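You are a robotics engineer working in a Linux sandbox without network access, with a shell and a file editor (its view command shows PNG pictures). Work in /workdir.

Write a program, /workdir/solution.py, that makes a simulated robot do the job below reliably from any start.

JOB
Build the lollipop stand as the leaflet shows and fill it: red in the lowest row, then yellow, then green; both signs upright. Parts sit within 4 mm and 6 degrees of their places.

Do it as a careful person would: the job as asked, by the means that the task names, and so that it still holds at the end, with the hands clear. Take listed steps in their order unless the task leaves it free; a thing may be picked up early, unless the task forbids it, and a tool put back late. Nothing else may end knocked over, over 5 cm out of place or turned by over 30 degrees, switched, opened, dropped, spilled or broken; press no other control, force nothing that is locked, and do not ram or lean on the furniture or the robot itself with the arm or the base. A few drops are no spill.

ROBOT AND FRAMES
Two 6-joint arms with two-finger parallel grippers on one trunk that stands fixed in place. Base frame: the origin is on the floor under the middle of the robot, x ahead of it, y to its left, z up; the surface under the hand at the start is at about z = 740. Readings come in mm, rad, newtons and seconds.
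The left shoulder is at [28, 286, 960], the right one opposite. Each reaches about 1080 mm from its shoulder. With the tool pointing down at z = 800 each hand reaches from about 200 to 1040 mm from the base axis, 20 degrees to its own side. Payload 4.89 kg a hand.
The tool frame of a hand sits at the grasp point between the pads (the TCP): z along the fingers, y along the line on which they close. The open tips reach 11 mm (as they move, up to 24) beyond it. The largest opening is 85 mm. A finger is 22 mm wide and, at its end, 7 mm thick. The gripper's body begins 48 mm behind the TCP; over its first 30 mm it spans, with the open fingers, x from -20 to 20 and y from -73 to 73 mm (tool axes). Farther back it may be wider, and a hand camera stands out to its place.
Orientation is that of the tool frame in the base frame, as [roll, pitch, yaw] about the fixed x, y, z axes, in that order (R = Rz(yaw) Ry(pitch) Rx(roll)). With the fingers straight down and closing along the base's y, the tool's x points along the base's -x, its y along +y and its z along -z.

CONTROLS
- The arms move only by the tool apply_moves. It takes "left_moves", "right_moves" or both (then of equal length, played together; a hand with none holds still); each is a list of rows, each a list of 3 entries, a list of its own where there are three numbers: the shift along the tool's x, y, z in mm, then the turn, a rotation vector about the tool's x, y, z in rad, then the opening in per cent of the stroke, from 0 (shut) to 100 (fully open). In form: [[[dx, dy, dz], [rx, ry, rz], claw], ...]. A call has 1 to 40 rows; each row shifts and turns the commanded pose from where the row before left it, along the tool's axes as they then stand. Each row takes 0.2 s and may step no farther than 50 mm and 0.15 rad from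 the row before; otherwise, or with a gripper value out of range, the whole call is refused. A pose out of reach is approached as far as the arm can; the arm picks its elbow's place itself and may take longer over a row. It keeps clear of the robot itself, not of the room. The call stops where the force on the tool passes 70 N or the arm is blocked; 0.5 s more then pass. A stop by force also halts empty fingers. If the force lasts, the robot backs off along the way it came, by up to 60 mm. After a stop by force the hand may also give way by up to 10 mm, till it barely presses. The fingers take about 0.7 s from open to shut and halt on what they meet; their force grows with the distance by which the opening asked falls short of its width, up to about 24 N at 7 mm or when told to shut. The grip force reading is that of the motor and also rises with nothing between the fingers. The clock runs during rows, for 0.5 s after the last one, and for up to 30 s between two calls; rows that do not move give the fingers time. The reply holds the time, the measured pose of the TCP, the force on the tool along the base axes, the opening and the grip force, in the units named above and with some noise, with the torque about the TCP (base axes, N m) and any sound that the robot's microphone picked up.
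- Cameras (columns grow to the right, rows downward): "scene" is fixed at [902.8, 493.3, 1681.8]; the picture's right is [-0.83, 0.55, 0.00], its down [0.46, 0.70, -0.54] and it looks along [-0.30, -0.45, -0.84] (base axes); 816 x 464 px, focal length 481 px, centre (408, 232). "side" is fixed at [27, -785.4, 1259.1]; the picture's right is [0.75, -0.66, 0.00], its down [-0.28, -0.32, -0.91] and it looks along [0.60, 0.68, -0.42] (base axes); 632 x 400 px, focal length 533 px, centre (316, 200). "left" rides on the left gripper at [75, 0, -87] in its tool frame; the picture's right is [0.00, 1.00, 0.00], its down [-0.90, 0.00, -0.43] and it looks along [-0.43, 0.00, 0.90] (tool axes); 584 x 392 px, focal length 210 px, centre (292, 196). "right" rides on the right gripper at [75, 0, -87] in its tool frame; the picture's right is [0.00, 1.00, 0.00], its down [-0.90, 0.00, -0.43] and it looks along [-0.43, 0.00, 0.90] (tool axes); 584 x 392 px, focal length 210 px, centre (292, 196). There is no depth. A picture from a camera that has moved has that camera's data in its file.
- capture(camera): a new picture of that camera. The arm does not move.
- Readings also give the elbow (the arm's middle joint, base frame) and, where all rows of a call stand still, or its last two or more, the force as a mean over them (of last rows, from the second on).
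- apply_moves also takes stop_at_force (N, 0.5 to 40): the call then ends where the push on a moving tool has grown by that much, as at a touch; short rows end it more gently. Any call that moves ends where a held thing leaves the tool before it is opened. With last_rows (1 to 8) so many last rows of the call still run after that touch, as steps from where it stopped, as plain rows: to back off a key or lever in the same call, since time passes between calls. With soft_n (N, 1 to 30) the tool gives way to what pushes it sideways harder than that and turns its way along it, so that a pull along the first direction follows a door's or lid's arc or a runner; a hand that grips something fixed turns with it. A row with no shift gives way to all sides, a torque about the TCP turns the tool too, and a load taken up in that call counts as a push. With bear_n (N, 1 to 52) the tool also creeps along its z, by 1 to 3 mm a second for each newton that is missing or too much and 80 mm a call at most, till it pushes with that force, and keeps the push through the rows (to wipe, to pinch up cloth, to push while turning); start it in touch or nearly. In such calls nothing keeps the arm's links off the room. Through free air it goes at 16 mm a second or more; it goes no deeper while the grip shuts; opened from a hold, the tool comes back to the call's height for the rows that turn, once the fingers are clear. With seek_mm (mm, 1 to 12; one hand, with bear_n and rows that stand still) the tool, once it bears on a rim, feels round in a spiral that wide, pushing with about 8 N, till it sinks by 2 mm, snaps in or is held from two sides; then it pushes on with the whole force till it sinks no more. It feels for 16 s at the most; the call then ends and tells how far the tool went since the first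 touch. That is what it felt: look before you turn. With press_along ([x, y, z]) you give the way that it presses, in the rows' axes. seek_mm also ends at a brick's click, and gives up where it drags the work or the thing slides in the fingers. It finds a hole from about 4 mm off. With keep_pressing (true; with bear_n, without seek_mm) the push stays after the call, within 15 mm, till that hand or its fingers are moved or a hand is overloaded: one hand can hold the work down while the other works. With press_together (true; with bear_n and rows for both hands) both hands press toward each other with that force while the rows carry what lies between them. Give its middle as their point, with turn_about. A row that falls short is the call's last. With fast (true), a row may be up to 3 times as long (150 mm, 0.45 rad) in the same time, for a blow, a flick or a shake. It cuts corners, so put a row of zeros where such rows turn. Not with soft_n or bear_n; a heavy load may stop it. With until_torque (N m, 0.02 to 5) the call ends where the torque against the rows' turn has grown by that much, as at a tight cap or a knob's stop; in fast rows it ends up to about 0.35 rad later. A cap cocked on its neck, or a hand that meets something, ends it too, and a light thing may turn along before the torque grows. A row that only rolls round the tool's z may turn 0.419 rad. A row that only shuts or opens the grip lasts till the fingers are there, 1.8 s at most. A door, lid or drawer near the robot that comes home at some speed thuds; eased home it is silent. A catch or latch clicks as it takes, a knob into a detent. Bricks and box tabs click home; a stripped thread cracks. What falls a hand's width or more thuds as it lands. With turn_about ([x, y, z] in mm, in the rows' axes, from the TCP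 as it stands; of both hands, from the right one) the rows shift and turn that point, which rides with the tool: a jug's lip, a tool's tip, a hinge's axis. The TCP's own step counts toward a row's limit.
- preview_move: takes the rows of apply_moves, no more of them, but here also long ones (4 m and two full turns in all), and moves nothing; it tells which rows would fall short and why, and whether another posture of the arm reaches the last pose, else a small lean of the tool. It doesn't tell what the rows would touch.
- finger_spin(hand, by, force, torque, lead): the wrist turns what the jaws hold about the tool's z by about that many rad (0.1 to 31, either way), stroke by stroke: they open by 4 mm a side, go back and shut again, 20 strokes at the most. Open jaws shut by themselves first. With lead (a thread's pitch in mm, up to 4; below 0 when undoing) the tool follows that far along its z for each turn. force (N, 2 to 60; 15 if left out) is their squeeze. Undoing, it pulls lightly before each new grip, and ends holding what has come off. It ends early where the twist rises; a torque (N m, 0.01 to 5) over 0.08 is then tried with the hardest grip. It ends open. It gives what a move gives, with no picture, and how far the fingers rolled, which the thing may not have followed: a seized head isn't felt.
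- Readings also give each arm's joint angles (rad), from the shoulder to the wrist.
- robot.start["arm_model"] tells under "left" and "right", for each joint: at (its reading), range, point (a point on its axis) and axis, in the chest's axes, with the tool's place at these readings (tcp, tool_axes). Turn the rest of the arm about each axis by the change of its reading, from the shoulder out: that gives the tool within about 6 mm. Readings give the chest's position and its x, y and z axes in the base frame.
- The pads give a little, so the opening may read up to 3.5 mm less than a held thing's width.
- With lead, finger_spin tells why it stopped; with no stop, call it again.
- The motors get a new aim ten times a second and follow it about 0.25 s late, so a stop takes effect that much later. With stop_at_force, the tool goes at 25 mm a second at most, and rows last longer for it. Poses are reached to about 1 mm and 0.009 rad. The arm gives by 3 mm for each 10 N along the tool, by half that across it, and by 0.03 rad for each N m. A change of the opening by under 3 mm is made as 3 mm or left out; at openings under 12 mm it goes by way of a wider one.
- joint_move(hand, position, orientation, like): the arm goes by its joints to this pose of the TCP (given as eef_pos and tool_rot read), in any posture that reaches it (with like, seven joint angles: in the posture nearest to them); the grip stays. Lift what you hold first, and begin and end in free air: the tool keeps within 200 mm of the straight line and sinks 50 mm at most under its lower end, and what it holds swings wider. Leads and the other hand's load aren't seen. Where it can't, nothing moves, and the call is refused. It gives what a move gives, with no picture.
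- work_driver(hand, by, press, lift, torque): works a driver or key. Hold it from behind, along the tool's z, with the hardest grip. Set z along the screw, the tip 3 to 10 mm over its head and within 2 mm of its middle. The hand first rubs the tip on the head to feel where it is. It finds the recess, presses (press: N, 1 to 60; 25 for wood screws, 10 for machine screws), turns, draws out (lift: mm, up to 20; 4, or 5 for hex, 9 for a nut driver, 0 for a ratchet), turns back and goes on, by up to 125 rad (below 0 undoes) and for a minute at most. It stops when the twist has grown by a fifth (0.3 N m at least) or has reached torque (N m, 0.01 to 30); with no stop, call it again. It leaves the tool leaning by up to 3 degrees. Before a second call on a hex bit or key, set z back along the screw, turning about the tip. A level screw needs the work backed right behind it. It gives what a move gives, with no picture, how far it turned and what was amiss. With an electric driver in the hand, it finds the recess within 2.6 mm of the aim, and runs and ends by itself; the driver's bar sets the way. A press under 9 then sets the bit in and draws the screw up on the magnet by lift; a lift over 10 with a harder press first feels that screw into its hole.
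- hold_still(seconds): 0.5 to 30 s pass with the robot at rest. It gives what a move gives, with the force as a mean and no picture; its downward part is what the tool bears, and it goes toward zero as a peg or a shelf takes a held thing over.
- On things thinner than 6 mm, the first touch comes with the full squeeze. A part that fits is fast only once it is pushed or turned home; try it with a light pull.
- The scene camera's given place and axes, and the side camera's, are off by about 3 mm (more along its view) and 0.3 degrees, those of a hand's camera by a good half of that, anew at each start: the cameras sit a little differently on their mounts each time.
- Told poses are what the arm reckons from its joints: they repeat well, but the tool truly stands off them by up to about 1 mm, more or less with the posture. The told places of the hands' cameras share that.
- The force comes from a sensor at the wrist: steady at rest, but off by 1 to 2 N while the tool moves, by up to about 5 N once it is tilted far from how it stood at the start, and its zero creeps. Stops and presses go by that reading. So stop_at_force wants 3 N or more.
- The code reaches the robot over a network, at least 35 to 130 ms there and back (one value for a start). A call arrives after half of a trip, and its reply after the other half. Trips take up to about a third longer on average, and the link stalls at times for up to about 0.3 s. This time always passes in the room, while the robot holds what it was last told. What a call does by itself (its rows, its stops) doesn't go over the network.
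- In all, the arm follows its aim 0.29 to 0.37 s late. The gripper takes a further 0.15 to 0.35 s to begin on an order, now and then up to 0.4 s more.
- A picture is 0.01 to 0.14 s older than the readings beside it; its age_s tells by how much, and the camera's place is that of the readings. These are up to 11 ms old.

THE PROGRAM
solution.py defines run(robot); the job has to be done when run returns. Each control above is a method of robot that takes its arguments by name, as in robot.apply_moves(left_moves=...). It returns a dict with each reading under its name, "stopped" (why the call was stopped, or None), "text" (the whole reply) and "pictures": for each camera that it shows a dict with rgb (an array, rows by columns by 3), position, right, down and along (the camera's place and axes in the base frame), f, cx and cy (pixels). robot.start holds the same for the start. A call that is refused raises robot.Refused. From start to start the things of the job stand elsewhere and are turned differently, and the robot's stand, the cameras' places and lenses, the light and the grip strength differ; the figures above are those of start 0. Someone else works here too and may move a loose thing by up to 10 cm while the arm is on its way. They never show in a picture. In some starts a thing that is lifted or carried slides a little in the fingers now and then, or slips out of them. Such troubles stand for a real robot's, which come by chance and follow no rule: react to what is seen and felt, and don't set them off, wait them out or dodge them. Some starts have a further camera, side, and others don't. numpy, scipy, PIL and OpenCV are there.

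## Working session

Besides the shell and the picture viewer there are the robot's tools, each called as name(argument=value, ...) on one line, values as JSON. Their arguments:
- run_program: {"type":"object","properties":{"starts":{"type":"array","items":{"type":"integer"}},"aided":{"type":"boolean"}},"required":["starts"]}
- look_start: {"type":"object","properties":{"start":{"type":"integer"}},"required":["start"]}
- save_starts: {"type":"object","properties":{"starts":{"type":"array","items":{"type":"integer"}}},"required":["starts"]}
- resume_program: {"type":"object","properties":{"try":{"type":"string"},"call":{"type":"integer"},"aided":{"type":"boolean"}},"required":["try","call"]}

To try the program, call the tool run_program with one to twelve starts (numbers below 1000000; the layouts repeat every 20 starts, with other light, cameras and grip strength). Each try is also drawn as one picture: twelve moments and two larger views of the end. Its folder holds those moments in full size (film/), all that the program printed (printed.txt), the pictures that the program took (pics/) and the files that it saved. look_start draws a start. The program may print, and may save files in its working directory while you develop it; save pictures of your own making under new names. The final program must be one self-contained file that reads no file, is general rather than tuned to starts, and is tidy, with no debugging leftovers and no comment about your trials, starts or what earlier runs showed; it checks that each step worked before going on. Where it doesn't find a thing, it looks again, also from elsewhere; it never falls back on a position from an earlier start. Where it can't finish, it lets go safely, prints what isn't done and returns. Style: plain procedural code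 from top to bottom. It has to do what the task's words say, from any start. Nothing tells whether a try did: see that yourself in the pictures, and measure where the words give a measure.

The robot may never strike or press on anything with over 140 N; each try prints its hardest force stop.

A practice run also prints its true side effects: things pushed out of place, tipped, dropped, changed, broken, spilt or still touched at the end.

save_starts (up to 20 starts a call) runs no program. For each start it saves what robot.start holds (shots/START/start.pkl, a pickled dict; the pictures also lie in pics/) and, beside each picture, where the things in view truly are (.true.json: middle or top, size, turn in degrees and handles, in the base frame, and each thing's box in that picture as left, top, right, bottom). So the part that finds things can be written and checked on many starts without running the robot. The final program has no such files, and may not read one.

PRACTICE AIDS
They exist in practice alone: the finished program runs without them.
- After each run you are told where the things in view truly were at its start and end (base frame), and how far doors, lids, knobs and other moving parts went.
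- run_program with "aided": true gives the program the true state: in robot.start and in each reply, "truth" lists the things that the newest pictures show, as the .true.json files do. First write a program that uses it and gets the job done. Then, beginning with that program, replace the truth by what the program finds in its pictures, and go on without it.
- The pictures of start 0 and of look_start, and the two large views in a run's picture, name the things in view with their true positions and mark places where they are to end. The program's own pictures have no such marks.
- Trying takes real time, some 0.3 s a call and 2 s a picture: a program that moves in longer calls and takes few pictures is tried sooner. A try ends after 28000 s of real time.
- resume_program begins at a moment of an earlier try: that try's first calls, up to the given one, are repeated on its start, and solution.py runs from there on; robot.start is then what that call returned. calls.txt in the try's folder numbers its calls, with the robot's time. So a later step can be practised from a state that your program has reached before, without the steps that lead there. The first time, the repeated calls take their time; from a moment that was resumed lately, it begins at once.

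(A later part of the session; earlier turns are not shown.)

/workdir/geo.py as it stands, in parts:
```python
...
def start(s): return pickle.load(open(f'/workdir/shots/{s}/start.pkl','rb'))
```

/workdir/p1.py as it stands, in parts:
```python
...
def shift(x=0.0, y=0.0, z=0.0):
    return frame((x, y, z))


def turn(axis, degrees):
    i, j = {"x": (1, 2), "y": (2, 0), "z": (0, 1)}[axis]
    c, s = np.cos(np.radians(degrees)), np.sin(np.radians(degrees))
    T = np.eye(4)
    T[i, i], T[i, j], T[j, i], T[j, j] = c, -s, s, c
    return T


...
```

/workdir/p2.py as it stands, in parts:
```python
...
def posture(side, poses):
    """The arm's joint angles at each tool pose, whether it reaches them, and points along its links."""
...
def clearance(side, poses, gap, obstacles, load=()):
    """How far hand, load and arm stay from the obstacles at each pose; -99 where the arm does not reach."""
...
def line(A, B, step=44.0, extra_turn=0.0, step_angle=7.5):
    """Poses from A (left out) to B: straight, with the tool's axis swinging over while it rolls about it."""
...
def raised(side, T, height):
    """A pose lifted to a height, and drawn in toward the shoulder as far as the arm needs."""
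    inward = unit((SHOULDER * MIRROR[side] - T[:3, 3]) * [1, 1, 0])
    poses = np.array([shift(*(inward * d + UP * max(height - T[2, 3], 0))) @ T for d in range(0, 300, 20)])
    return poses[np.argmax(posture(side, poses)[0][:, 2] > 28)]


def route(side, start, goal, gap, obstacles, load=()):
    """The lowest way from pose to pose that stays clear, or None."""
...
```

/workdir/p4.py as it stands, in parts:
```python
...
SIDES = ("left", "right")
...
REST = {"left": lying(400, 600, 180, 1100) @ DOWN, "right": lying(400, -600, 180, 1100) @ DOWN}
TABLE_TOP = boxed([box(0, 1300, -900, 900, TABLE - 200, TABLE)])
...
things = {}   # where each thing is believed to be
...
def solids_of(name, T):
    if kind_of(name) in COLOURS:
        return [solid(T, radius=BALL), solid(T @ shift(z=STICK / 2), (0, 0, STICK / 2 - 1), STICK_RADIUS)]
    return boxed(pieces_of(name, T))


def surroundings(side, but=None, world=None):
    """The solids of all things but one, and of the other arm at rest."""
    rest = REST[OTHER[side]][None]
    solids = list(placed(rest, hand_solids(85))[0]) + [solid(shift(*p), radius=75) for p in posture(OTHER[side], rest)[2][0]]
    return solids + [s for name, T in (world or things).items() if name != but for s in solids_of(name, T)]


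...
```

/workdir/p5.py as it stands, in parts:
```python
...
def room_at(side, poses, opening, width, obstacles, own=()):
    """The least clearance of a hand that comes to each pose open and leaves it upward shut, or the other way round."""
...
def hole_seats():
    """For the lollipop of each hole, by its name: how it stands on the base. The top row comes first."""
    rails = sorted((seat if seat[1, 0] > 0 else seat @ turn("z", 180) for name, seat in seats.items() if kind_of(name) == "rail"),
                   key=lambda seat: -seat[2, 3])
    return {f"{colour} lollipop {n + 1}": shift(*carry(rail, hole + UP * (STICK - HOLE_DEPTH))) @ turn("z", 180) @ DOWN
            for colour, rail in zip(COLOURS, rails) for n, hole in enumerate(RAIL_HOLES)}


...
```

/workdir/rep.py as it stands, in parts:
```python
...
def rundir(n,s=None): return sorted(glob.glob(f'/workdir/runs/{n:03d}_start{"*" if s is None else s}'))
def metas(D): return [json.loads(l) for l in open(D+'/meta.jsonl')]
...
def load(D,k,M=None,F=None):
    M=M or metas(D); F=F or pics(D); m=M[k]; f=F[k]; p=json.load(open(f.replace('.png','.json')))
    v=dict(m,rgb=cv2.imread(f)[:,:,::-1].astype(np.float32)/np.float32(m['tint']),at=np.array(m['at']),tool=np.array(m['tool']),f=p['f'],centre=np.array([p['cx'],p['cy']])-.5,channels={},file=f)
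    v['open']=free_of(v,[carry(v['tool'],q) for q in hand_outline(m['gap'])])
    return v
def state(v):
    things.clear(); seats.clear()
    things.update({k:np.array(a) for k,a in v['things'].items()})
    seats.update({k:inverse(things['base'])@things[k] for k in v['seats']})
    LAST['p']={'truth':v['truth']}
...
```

```bash
cd /workdir && grep -A9 '^way left \(rail\|plate\|cheek\)' runs/019_start0/log.txt | cut -c1-140 | grep -v '^--' | head -42;  grep '^fit rail' runs/019_start0/log.txt
```

```text
way left cheek 1 2.4 [-17.4   0.   79.5 178.5   0.  -23.5] 20
   .50 l t124 n9  at[721.  329.6 894.3] err[ 0.3  0.  -0.7 -0.1 -0.1  0. ] F[0.0, -0.1, -0.6] gap20.0  
   .51 l t126 n1 {'stop_at_force': 8} at[719.1 323.3 869.3] err[ 0.2  0.1  0.2 -0.1 -0.1  0. ] F[-0.2, 0.3, -0.4] gap20.0  
   .52 l t128 n6 {'stop_at_force': 8} at[715.5 312.3 825.5] err[ 0.1  0.   0.5 -0.1 -0.1  0. ] F[-0.2, 0.5, -0.1] gap20.0  
   .53 l t130 n1  at[715.6 312.2 825.6] err[-0.1  0.1 -0.1 -0.2  0.4 -0.1] F[0.3, -0.5, 0.2] gap6.0  
   .54 l t132 n7  at[715.3 312.4 876.1] err[ 0.  -0.2 -0.1  0.4  0.  -0.2] F[0.0, 0.0, -1.9] gap6.0  
   .55 l t136 n18  at[ 525.2 -107.5  877.2] err[-0.9  0.1 -1.5  0.3 -0.2  0.2] F[-1.4, 0.3, 1.0] gap6.0  
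   .56 l t137 n1  at[ 525.3 -107.5  875. ] err[-0.4  0.2  0.7 -0.1  0.2 -0.3] F[-1.1, 0.1, 0.7] gap6.0  
   #57 picture 21 insert_part<fit_in
held truth[ 1.1 -0.2 -0.3]t0
way left cheek 2 0.4 [-17.4   0.   71.5 178.5   0.  -23.5] 20
   .90 l t203 n8  at[765.1 316.9 885.6] err[ 0.6 -0.2  0.1 -0.2 -0.3 -0.1] F[0.4, -0.6, -0.2] gap20.0  
   .91 l t204 n1 {'stop_at_force': 8} at[763.2 310.2 860.9] err[ 0.1  0.1  0.7  0.3  0.2 -0.1] F[-0.7, 0.8, -0.4] gap20.0  
   .92 l t207 n6 {'stop_at_force': 8} at[759.1 299.5 817.9] err[ 0.  -0.4  0.2 -0.2  0.  -0. ] F[0.3, -0.7, 0.2] gap20.0  
   .93 l t208 n1  at[759.5 299.5 818. ] err[ 0.1  0.4 -0.1 -0.   0.1 -0.1] F[1.0, -0.6, -0.3] gap6.0  
   .94 l t210 n7  at[760.  299.6 867.8] err[ 0.4  0.4  0.2  0.5 -0.3 -0.2] F[0.4, -0.7, -1.5] gap6.0  
   .95 l t215 n19  at[529.4  93.5 866.4] err[ 1.7  0.9  0.7  0.  -0.4  0.3] F[-0.8, 0.3, 0.0] gap6.0  
   .96 l t216 n1  at[531.6  92.2 867.6] err[-0.7 -0.3  0.1  0.2  0.1 -0.1] F[-0.4, 0.4, 0.2] gap6.0  
   #97 picture 33 insert_part<fit_in
held truth[ 0.6  0.4 -1. ]t0
way left plate 5.7 [  0.   0.  44. 180.   0.   0.] 20
   .131 l t287 n9  at[685.4 209.2 861. ] err[ 0.4  0.  -0.3  0.1  0.1  0. ] F[0.9, 0.6, -0.3] gap19.5  
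   .132 l t289 n1 {'stop_at_force': 8} at[685.3 209.2 835.1] err[0.3 0.2 0.6 0.1 0.2 0. ] F[1.0, 0.6, -0.6] gap19.5  
   .133 l t292 n6 {'stop_at_force': 8} at[684.5 208.6 790.4] err[-0.8  0.1  0.2  0.2 -0.3  0.1] F[-0.2, 0.5, 0.1] gap19.5  
   .134 l t293 n1  at[684.7 208.5 790.5] err[-0.   0.2 -0.1 -0.1 -0.   0. ] F[1.2, 0.3, 0.2] gap4.0  
   .135 l t295 n7  at[684.7 209.5 841.2] err[ 0.1  0.  -0.5  0.1  0.1  0. ] F[0.2, -0.4, -0.3] gap4.0  
   .136 l t300 n18  at[420.6  -4.9 840.1] err[-0.6  0.  -0.1 -0.3 -0.2  0. ] F[0.1, -0.1, -0.6] gap4.0  
   #137 picture 45 insert_part<fit_in
held truth[ 1.7 -1.3  0.1]t0
base 1 1.0 [ 0.1 -0.1  0.   0.   0.  -0.1] truth[ 0.3 -0.1  0. ]t0
way left rail 1 7.0 [ -0.   -0.   26.5   0.  180.    0. ] 40
   .165 l t356 n29  at[544.7 263.8 837.5] err[-0.3  0.7 -0.3 -0.   0.1 -0.3] F[0.3, -0.1, -0.7] gap40.5  
   .166 l t358 n1 {'stop_at_force': 8} at[545.3 263.5 811.6] err[ 0.   0.1  0.6 -0.  -0.  -0.2] F[0.4, 0.2, 0.5] gap40.5  
   .167 l t361 n6 {'stop_at_force': 8} at[545.4 263.5 767.9] err[-0.  -0.  -0.7  0.1 -0.3  0.2] F[0.4, 0.2, -0.2] gap40.5  
   .168 l t362 n1  at[545.4 263.6 768. ] err[-0.1  0.  -0.1  0.   0.   0. ] F[0.2, 0.2, 0.1] gap24.0  
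   .169 l t364 n7  at[545.1 263.2 816.8] err[ 0.3  0.3  0.4 -0.1  0.1  0.2] F[-0.1, 0.4, -0.8] gap24.0  
   .170 l t367 n12  at[458.5  -5.9 847. ] err[ 0.1  0.   0.5 -0.1  0.2 -0.2] F[0.1, -0.7, -0.9] gap24.0  
   #171 picture 55 insert_part<fit_in
held 3 [-1.5  0.  -0.2 -0.   0.2 -0. ] truth[ 0.5 -1.1 -1. ]t1
held truth[ 0.5 -1.1 -1. ]t1
way left rail 2 7.0 [ -0.   -0.   26.5   0.  180.    0. ] 40
   .194 l t416 n29  at[618.2 306.3 837.4] err[-0.3 -1.1  0.  -0.   0.2  0.1] F[0.0, -0.5, -0.1] gap40.5  
fit rail 1 8 [545.4 263.5 740.7  -0.    0.   88.3] truth[-0.5 -0.6 -1.2]t0
fit rail 1 8 [458.6  -4.8 771.6   0.   -0.   88.1] truth[-0.2 -0.4 -1.1]t0
fit rail 2 8 [617.1 306.1 740.9   0.   -0.   89.6] truth[-0.1 -0.9 -1.4]t0
fit rail 2 8 [500.3  -6.2 795.7  -0.    0.   87.8] truth[-0.8 -0.7 -1.2]t0
fit rail 3 8 [420.  286.1 740.8   0.   -0.  124.6] truth[-0.7 -0.8 -1.3]t0
fit rail 3 8 [541.9  -7.3 819.8  -0.    0.   88. ] truth[-0.7 -1.1 -1.3]t0
```

```bash
cd /workdir && python - <<'E'
from rep import *
import pickle
m=pickle.load(open('shots/0/start.pkl','rb'))['arm_model']['left']
print(np.degrees(m['range']).round().tolist())
D=rundir(19)[0]; M=metas(D)
for k in (115,128):
    v=load(D,k); state(v); s=v['side']; P=v['tool']
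    j,r,p=posture(s,np.array([P,P@shift(z=-10),P@shift(z=-25)])); print(s,j,r,p[0,1],clearance(s,[P],33,TABLE_TOP+surroundings(s)),clearance(s,[P],33,TABLE_TOP+surroundings(s,v['holds'] or [n for n in things if n.startswith('yellow') and n not in seats and things[n][2,3]>800][0])))
    print(posture(s,REST[s][None])[0], route(s,P,REST[s],33,TABLE_TOP+surroundings(s)) is not None)
    for hgt in (920,1040,1160):
        A=raised(s,P,hgt); up=line(P,A,15); j,r,_=posture(s,np.array(up)); print(hgt,A[:3,3],r.astype(int),j[-1])
# why slant 71
k=[k for k,m in enumerate(M) if m['who'].startswith('take_l')][4]; v=load(D,k); state(v)
name='green 2'; hole=things['base']@hole_seats()['green lollipop 3']; holes=[hole@turn('z',a) for a in (0,15,-15,30,-30,45,-45)]
for sl in (31,41,51,61,71):
    G=turn('y',-sl)@shift(3,0,-16)
    print(sl,[ (room_at(s,[things[name]@G],40,25,surroundings(s,name),solids_of(name,things[name])),room_at(s,[h@G for h in holes],33,25,surroundings(s,name))) for s in SIDES])
E
```

```text
[[-170.0, 170.0], [-95.0, 112.0], [0.0, 0.0], [2.0, 164.0], [-66.0, 273.0], [-170.0, 170.0], [-175.0, 175.0]]
right [[ 54.5  32.2 124.7 202.9 136.9  35.6]
 [ 55.4  31.1 125.3 201.7 137.5  36.6]
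 [ 56.9  29.5 126.1 199.7 138.5  38.1]] [ True  True  True] [ 212.2   23.6 1030.6] [30.] [30.]
[[-48.2 -17.9 111.2  93.3  90.  -48.2]] False
920 [425.1  17.9 920. ] [1] [ 54.5  31.5 124.7 202.2 136.9  35.6]
1040 [ 425.1   17.9 1040. ] [1 1 1 1 1 1 1 1 1] [ 54.5  15.3 121.6 182.9 136.9  35.6]
1160 [ 425.1   17.9 1160. ] [1 1 1 1 1 1 1 1 1 1 1 1 1 1 1 1 1] [ 54.5   4.3 113.1 163.4 136.9  35.6]
left [[ 16.6  48.6 150.5 272.1  75.6  -4.4]
 [ 16.   48.9 152.2 273.9  74.9  -4.6]
 [ 14.8  49.6 154.6 277.1  73.8  -4.9]] [False False False] [232.1 228.9 966.3] [-99.] [-99.]
[[-48.2 -17.9 111.2  93.3  90.  -48.2]] False
920 [429.6 107.  920. ] [0 0] [ 16.6  42.6 151.8 267.3  75.6  -4.4]
1040 [ 429.6  107.  1040. ] [0 0 0 0 0 0 0 0 0 0] [ 16.6   7.5 152.4 232.8  75.6  -4.4]
1160 [ 429.6  107.  1160. ] [0 0 0 0 0 0 0 0 0 0 0 0 0 0 0 0 0 0] [ 16.6 -17.1 143.6 199.4  75.6  -4.4]
31 [(array([-99.]), array([ 5.2,  5.2,  3.6,  8.3,  2.8, 11.5,  3.7])), (array([-8.6]), array([ 5.2,  5.2,  3.6,  8.3,  2.8, 11.5,  3.7]))]
41 [(array([-99.]), array([ 5.2,  5.2,  3.5,  8. ,  0.9, 11.2, -1.6])), (array([-0.9]), array([ 5.2,  5.2,  3.5,  8. ,  0.9, 11.2, -1.6]))]
51 [(array([-99.]), array([ 5.2,  5.3,  3.5,  8.1, -1.3, 11.3, -7.3])), (array([-0.9]), array([ 5.2,  5.3,  3.5,  8.1, -1.3, 11.3, -7.3]))]
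61 [(array([-99.]), array([  5.2,   5.5,   3.5,   8.6,  -3.6,  11.9, -12. ])), (array([6.4]), array([  5.2,   5.5,   3.5,   8.6,  -3.6,  11.9, -12. ]))]
71 [(array([-99.]), array([  5.2,   5.8,   3.5,   9.4, -99. ,  12.9, -99. ])), (array([7.5]), array([  5.2, -99. ,   3.5, -99. ,  -5.3, -99. , -14.4]))]
```

```bash
cd /workdir && ls && cat build.sh && cat p1.py p2.py
```

```text
__pycache__
build.sh
dbg.py
exp.py
exp_asm.py
geo.py
kin.py
lg.sh
lib0.py
mont.py
off.py
ortho.py
p1.py
p2.py
p3.py
p4.py
p5.py
pics
rep.py
res.py
runs
shots
solution.py
start0
t1.py
t2.py
t3.py
t4.py
t5.py
t6.py
t7.py
tr.py
v
#!/bin/bash
# build.sh file... : concatenates
cat "$@" > /workdir/solution.py && python -m py_compile /workdir/solution.py
"""Builds the lollipop stand in the leaflet's order and fills it. Lengths in mm, angles in degrees."""
import itertools

import cv2
import numpy as np
from scipy.optimize import least_squares
from scipy.spatial.transform import Rotation

# ---------------------------------------------------------------- frames

TABLE = 740.0
UP = np.array([0.0, 0.0, 1.0])


def unit(v):
    return v / np.linalg.norm(v, axis=-1, keepdims=True)


def frame(position=(0, 0, 0), rotation=np.eye(3)):
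    T = np.eye(4)
    T[:3, :3], T[:3, 3] = rotation, position
    return T


def shift(x=0.0, y=0.0, z=0.0):
    return frame((x, y, z))


def turn(axis, degrees):
    i, j = {"x": (1, 2), "y": (2, 0), "z": (0, 1)}[axis]
    c, s = np.cos(np.radians(degrees)), np.sin(np.radians(degrees))
    T = np.eye(4)
    T[i, i], T[i, j], T[j, i], T[j, j] = c, -s, s, c
    return T


def nudge(six):
    """A frame from three shifts and a rotation vector in degrees."""
    return frame(six[:3], cv2.Rodrigues(np.radians(np.asarray(six[3:], float)))[0])


def inverse(T):
    return frame(-T[:3, :3].T @ T[:3, 3], T[:3, :3].T)


def carry(T, points):
    return np.asarray(points, float) @ T[:3, :3].T + T[:3, 3]


def lying(x, y, yaw, z=TABLE):
    return shift(x, y, z) @ turn("z", yaw)


def pointing(position, direction):
    """A frame with z along a direction and x as nearly upward as it can be."""
    z = unit(np.asarray(direction, float))
    y = unit(np.cross(z, UP + [1e-3, 0, 0]))
    return frame(position, np.array([np.cross(y, z), y, z]).T)


def heading(v):
    return np.degrees(np.arctan2(v[1], v[0]))


def between(a, b):
    return np.degrees(np.arccos(np.clip(np.sum(unit(a) * unit(b), axis=-1), -1, 1)))


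def apart(A, B):
    """Distance and angle between two frames."""
    cosine = (np.trace(A[:3, :3].T @ B[:3, :3]) - 1) / 2
    return np.linalg.norm(A[:3, 3] - B[:3, 3]), np.degrees(np.arccos(np.clip(cosine, -1, 1)))


def box(x0, x1, y0, y1, z0, z1):
    """The eight corners of a box; 4, 2 and 1 are the neighbours of corner 0 along x, y and z."""
    return np.array(list(itertools.product((x0, x1), (y0, y1), (z0, z1))), float)


# Tool pointing down, with its camera on the +x side.
DOWN = turn("x", 180)
DIRECTIONS = np.array([(turn("z", a) @ turn("y", dip))[:3, 0] for dip in range(-39, 90, 3)
                       for a in np.arange(0, 360, 1.5 / np.cos(np.radians(dip)))])

# ---------------------------------------------------------------- the parts
# Each part has its origin under its middle. The base's x runs from front to back; the other parts
# have x along their length (a cheek's toward its low end) and y through their thickness.

SHAPES = {
    "base": [box(-94, 94, -122, 122, 0, 18)],
    "block": [box(-75, 75, -95, 95, 0, 28)],
    "rack": [box(-63, 63, -134, 134, 0, 18)],
    "rail": [box(-118, 118, -12, 12, 0, 25)],
    "plate": [box(-40, 40, -2, 2, 0, 38), box(-37, 37, -2, 2, 0, 42)],
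    "sign": [box(-118, 118, -2, 2, 0, 85), box(-113, 113, -2, 2, 0, 90), box(-108, 108, -2, 2, 0, 95)],
    "cheek": [box(a, b, -3, 3, 0, top) for a, b, top in (
        (-72, -64.5, 160), (-59.5, -52, 160), (-72, -52, 140), (-72, -44.6, 85), (-72, -10, 78), (-19.4, -10, 85),
        (-72, -2.6, 61), (-72, 32, 54), (22.6, 32, 61), (-72, 39.4, 37), (-72, 72, 30), (64.6, 72, 37))],
    # The leaflet, from the middle of its foot, with its prop, the carton beside it and the wall behind it.
    "leaflet": [carry(turn("y", 30), box(0, 6, -212, 212, 0, 308)), box(150, 260, -212, 212, 0, 268),
                box(-5, 260, -640, -212, 0, 125), box(205, 400, -1100, 900, 0, 900)],
}
COLOURS = ("green", "yellow", "red")
SHAPES.update({colour: [box(-11, 11, -11, 11, -12, 12), box(-2, 2, -2, 2, 12, 71)] for colour in COLOURS})
HOLES = (-69.0, -23.0, 23.0, 69.0)
BLOCK_HOLES = np.array([(x, y, 28.0) for x in (-50, 0, 50) for y in HOLES])
RAIL_HOLES = np.array([(x, 0.0, 25.0) for x in HOLES])
BALL, STICK, STICK_RADIUS, HOLE_DEPTH = 12.5, 71.0, 2.0, 17.0
WRAPPER = ((0, 12.0), (6, 8.3), (11, 4.8), (16, 3.3), (20, 4.5))

# Where the parts stand in the rack, and where they belong on the base.
IN_RACK = {
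    "cheek 1": lying(-45, 40, 90, 6), "cheek 2": lying(1, 40, 90, 6),
    "plate": lying(-45, -85, 90, 6), "sign": lying(45, 0, 90, 6),
}
CHEEK_SEATS = [lying(9, y, 180, 6) for y in (-100, 100)]
PLATE_SEAT = lying(-81, 0, 90, 6)
RAIL_SEATS = [lying(x, 0, 90, z) for x, z in ((-43, 31), (-1, 55), (41, 79))]
SIGN_SEAT = lying(71, 0, 90, 136)


def kind_of(name):
    return name.split()[0]


def pieces_of(name, T):
    return [carry(T, piece) for piece in SHAPES[kind_of(name)]]


# ---------------------------------------------------------------- the hand

def tip_reach(gap):
    """How far the finger tips stand beyond the TCP at an opening."""
    return np.sqrt(57.15 ** 2 - (gap / 2 - 4.9) ** 2) - 32.4


def hand_outline(gap):
    """Convex pieces, in the tool frame, that cover the hand as its own camera sees it."""
    face, tip = gap / 2, tip_reach(gap)
    pieces = [box(-21, 21, -42, 42, -80, -47)]
    for side in (-1, 1):
        pad = box(-11, 11, face, face + 12, tip - 38, tip)
        link = np.vstack([box(-15, 15, face - 3, face + 33, tip - 52, tip - 38), box(-20, 20, 5, 72, -80, -60)])
        pieces += [pad * [1, side, 1], link * [1, side, 1]]
    return pieces

# ---------------------------------------------------------------- reach and clearance
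# A solid is a row of 16 numbers: middle, axes, half sizes, and a radius by which the box is rounded out.

JOINT_RANGE = np.array([[-165, 165], [-90, 108], [14, 158], [-62, 268], [25, 155], [-170, 170]])
SHOULDER = np.array([60.0, -420.0, 960.0])
MIRROR = {"right": np.array([1.0, 1.0, 1.0]), "left": np.array([1.0, -1.0, 1.0])}


def solid(T, half=(0, 0, 0), radius=0.0):
    return np.concatenate([T[:3, 3], T[:3, :3].ravel(), half, [radius]])


def boxed(pieces, radius=0.0):
    rows = []
    for corners in pieces:
        edges = corners[[4, 2, 1]] - corners[0]
        rows.append(solid(frame(corners.mean(0), unit(edges).T), np.linalg.norm(edges, axis=1) / 2, radius))
    return rows


def placed(poses, solids):
    """Solids carried along by each of some frames: an array of poses by solids by 16."""
    solids, R = np.asarray(solids), poses[:, None, :3, :3]
    middle = (R @ solids[:, :3, None])[..., 0] + poses[:, None, :3, 3]
    axes = (R @ solids[:, 3:12].reshape(-1, 3, 3)).reshape(len(poses), -1, 9)
    return np.concatenate([middle, axes, np.broadcast_to(solids[:, 12:], middle.shape[:2] + (4,))], -1)


def separation(a, b):
    """A lower bound of the distance within each pair of solids; below zero where they overlap."""
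    Ra, Rb = a[:, 3:12].reshape(-1, 3, 3), b[:, 3:12].reshape(-1, 3, 3)
    R = Ra.transpose(0, 2, 1) @ Rb
    t = np.einsum("nij,ni->nj", Ra, b[:, :3] - a[:, :3])
    back = np.einsum("nij,ni->nj", R, t)
    own, other = np.broadcast_to(np.eye(3), R.shape), R.transpose(0, 2, 1)
    nearest = [t - np.clip(t, -a[:, 12:15], a[:, 12:15]), np.einsum("nij,nj->ni", R, back - np.clip(back, -b[:, 12:15], b[:, 12:15]))]
    axes = np.concatenate([own, other, np.cross(own[:, :, None], other[:, None]).reshape(-1, 9, 3), np.stack(nearest, 1)], 1)
    length = np.linalg.norm(axes, axis=-1)
    gaps = np.abs(axes @ t[..., None]) - np.abs(axes) @ a[:, 12:15, None] - np.abs(axes @ R) @ b[:, 12:15, None]
    return np.where(length > 1e-6, gaps[..., 0] / (length + 1e-12), -99).max(1) - a[:, 15] - b[:, 15]


def nearness(moving, obstacles, far=30.0):
    """For each set of moving solids, the least distance to the obstacles, counted up to far."""
    obstacles = np.asarray(obstacles)
    flat = moving.reshape(-1, 16)
    size = np.linalg.norm(flat[:, 12:15], axis=1) + flat[:, 15] + far
    least, pairs = np.full(len(flat), far), []
    for k, obstacle in enumerate(obstacles):
        local = np.abs((flat[:, :3] - obstacle[:3]) @ obstacle[3:12].reshape(3, 3)) - obstacle[12:15]
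        near = np.flatnonzero((np.maximum(local, 0) ** 2).sum(1) < (size + obstacle[15]) ** 2)
        pairs.append(np.stack([near, np.full(len(near), k)]))
    i, k = np.hstack(pairs)
    np.minimum.at(least, i, separation(flat[i], obstacles[k]))
    return least.reshape(moving.shape[:2]).min(1)


def posture(side, poses):
    """The arm's joint angles at each tool pose, whether it reaches them, and points along its links."""
    z, x = poses[:, :3, 2] * MIRROR[side], poses[:, :3, 0] * MIRROR[side]
    wrist = poses[:, :3, 3] * MIRROR[side] - 242.1 * z - SHOULDER
    radius = np.hypot(wrist[:, 0], wrist[:, 1])
    pan = np.arctan2(wrist[:, 1], wrist[:, 0]) - np.arcsin(133.8 / np.maximum(radius, 134))
    ahead = np.stack([np.cos(pan), np.sin(pan), 0 * pan], -1)
    across = np.cross(UP, ahead)
    link = unit(np.cross(z, across) + 1e-9)
    forearm_end = wrist - 100 * link
    out, up = (forearm_end * ahead).sum(1), forearm_end[:, 2]
    cosine = np.clip((out ** 2 + up ** 2 - 425 ** 2 - 392 ** 2) / (2 * 425 * 392), -1, 1)
    elbow = np.arccos(cosine)
    lift = np.arctan2(out, up) - np.arctan2(392 * np.sin(elbow), 425 + 392 * cosine)
    pitch = lift + elbow - np.arctan2(-link[:, 2], (link * ahead).sum(1))
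    roll = np.arctan2((x * np.cross(link, z)).sum(1), -(x * link).sum(1))
    joints = np.degrees(np.stack([pan, lift, elbow, pitch, np.arccos(np.clip((z * across).sum(1), -1, 1)), roll], -1))
    reached = ((joints > JOINT_RANGE[:, 0]) & (joints < JOINT_RANGE[:, 1])).all(1) & (radius > 260)
    elbow_at = 425 * (np.sin(lift)[:, None] * ahead + np.cos(lift)[:, None] * UP)
    forearm = [elbow_at + share * (forearm_end - 127 * across - elbow_at) for share in (0.4, 0.6, 0.8, 1.0)]
    points = np.stack([wrist + 55 * z, wrist, wrist - 25 * z, forearm_end, forearm_end - 60 * across] + forearm, 1)
    return joints, reached, (points + SHOULDER) * MIRROR[side]


def hand_solids(gap):
    """The hand in its tool frame; the farther from the finger tips, the more margin is built in."""
    face, tip = gap / 2, tip_reach(gap)
    solids = boxed([box(-20, 20, -70, 70, -92, -50), box(-57, -30, -23, 23, -123, -83), box(38, 105, -22, 22, -125, -82)], 2)
    solids.append(solid(shift(z=-150), (12, 12, 34), 29))
    for side in (1, -1):
        flip = [1, side, 1]
        solids += boxed([box(-11, 11, face, face + 7.5, tip - 38, tip) * flip, box(-7, 7, face, face + 12.5, tip - 38, tip - 5) * flip])
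        solids += boxed([box(-14, 14, face - 2, face + 31, -36, tip - 38) * flip, box(-19, 19, 8, face / 2 + 52, -50, -34) * flip], 1)
    return solids


def clearance(side, poses, gap, obstacles, load=()):
    """How far hand, load and arm stay from the obstacles at each pose; -99 where the arm does not reach."""
    poses = np.asarray(poses)
    _, reached, points = posture(side, poses)
    result = np.full(len(poses), -99.0)
    if reached.any():
        arm = np.tile(solid(np.eye(4), radius=58), (reached.sum(), points.shape[1], 1))
        arm[..., :3] = points[reached]
        result[reached] = nearness(np.hstack([placed(poses[reached], hand_solids(gap) + list(load)), arm]), obstacles)
    return result


def line(A, B, step=44.0, extra_turn=0.0, step_angle=7.5):
    """Poses from A (left out) to B: straight, with the tool's axis swinging over while it rolls about it."""
    axis = np.cross(A[:3, 2], B[:3, 2])
    swing = unit(axis + 1e-12) * between(A[:3, 2], B[:3, 2])
    roll = heading(((nudge([0, 0, 0, *swing]) @ A)[:3, :3].T @ B[:3, :3])[:, 0]) + extra_turn
    n = int(max(apart(A, B)[0] / step, np.hypot(np.linalg.norm(swing), roll) / step_angle)) + 1
    poses = []
    for share in np.arange(1, n + 1) / n:
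        rotation = (nudge([0, 0, 0, *(share * swing)]) @ A @ turn("z", share * roll))[:3, :3]
        poses.append(frame(A[:3, 3] + share * (B[:3, 3] - A[:3, 3]), rotation))
    return poses


def raised(side, T, height):
    """A pose lifted to a height, and drawn in toward the shoulder as far as the arm needs."""
    inward = unit((SHOULDER * MIRROR[side] - T[:3, 3]) * [1, 1, 0])
    poses = np.array([shift(*(inward * d + UP * max(height - T[2, 3], 0))) @ T for d in range(0, 300, 20)])
    return poses[np.argmax(posture(side, poses)[0][:, 2] > 28)]


def route(side, start, goal, gap, obstacles, load=()):
    """The lowest way from pose to pose that stays clear, or None."""
    ends = clearance(side, [start, goal], gap, obstacles, load)
    for height in (0, 860, 920, 980, 1040, 1100, 1160):
        A, B = (raised(side, T, height) if height else T for T in (start, goal))
        for extra_turn in (0, 360, -360):
            up, across, down = line(start, A, 15), line(A, B, 15, extra_turn, 4), line(B, goal, 15)
            joints, reached, _ = posture(side, np.array(up + across + down))
            if reached[1:].all() and np.abs(np.diff(joints, axis=0)).max() < 30:
                room = clearance(side, up + across + down, gap, obstacles, load)
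                far = [np.array([apart(T, end)[0] + apart(T, end)[1] for T in up + across + down]) for end in (start, goal)]
                needed = np.minimum(15, np.minimum(ends[0] - 2 + 0.04 * far[0], ends[1] - 2 + 0.04 * far[1]))
                if (room > needed).all():
                    way = line(start, A) + line(A, B, extra_turn=extra_turn) + line(B, goal)
                    return [T for T, before in zip(way, [start] + way) if sum(apart(T, before)) > 0.01] or [goal]
    return None
```

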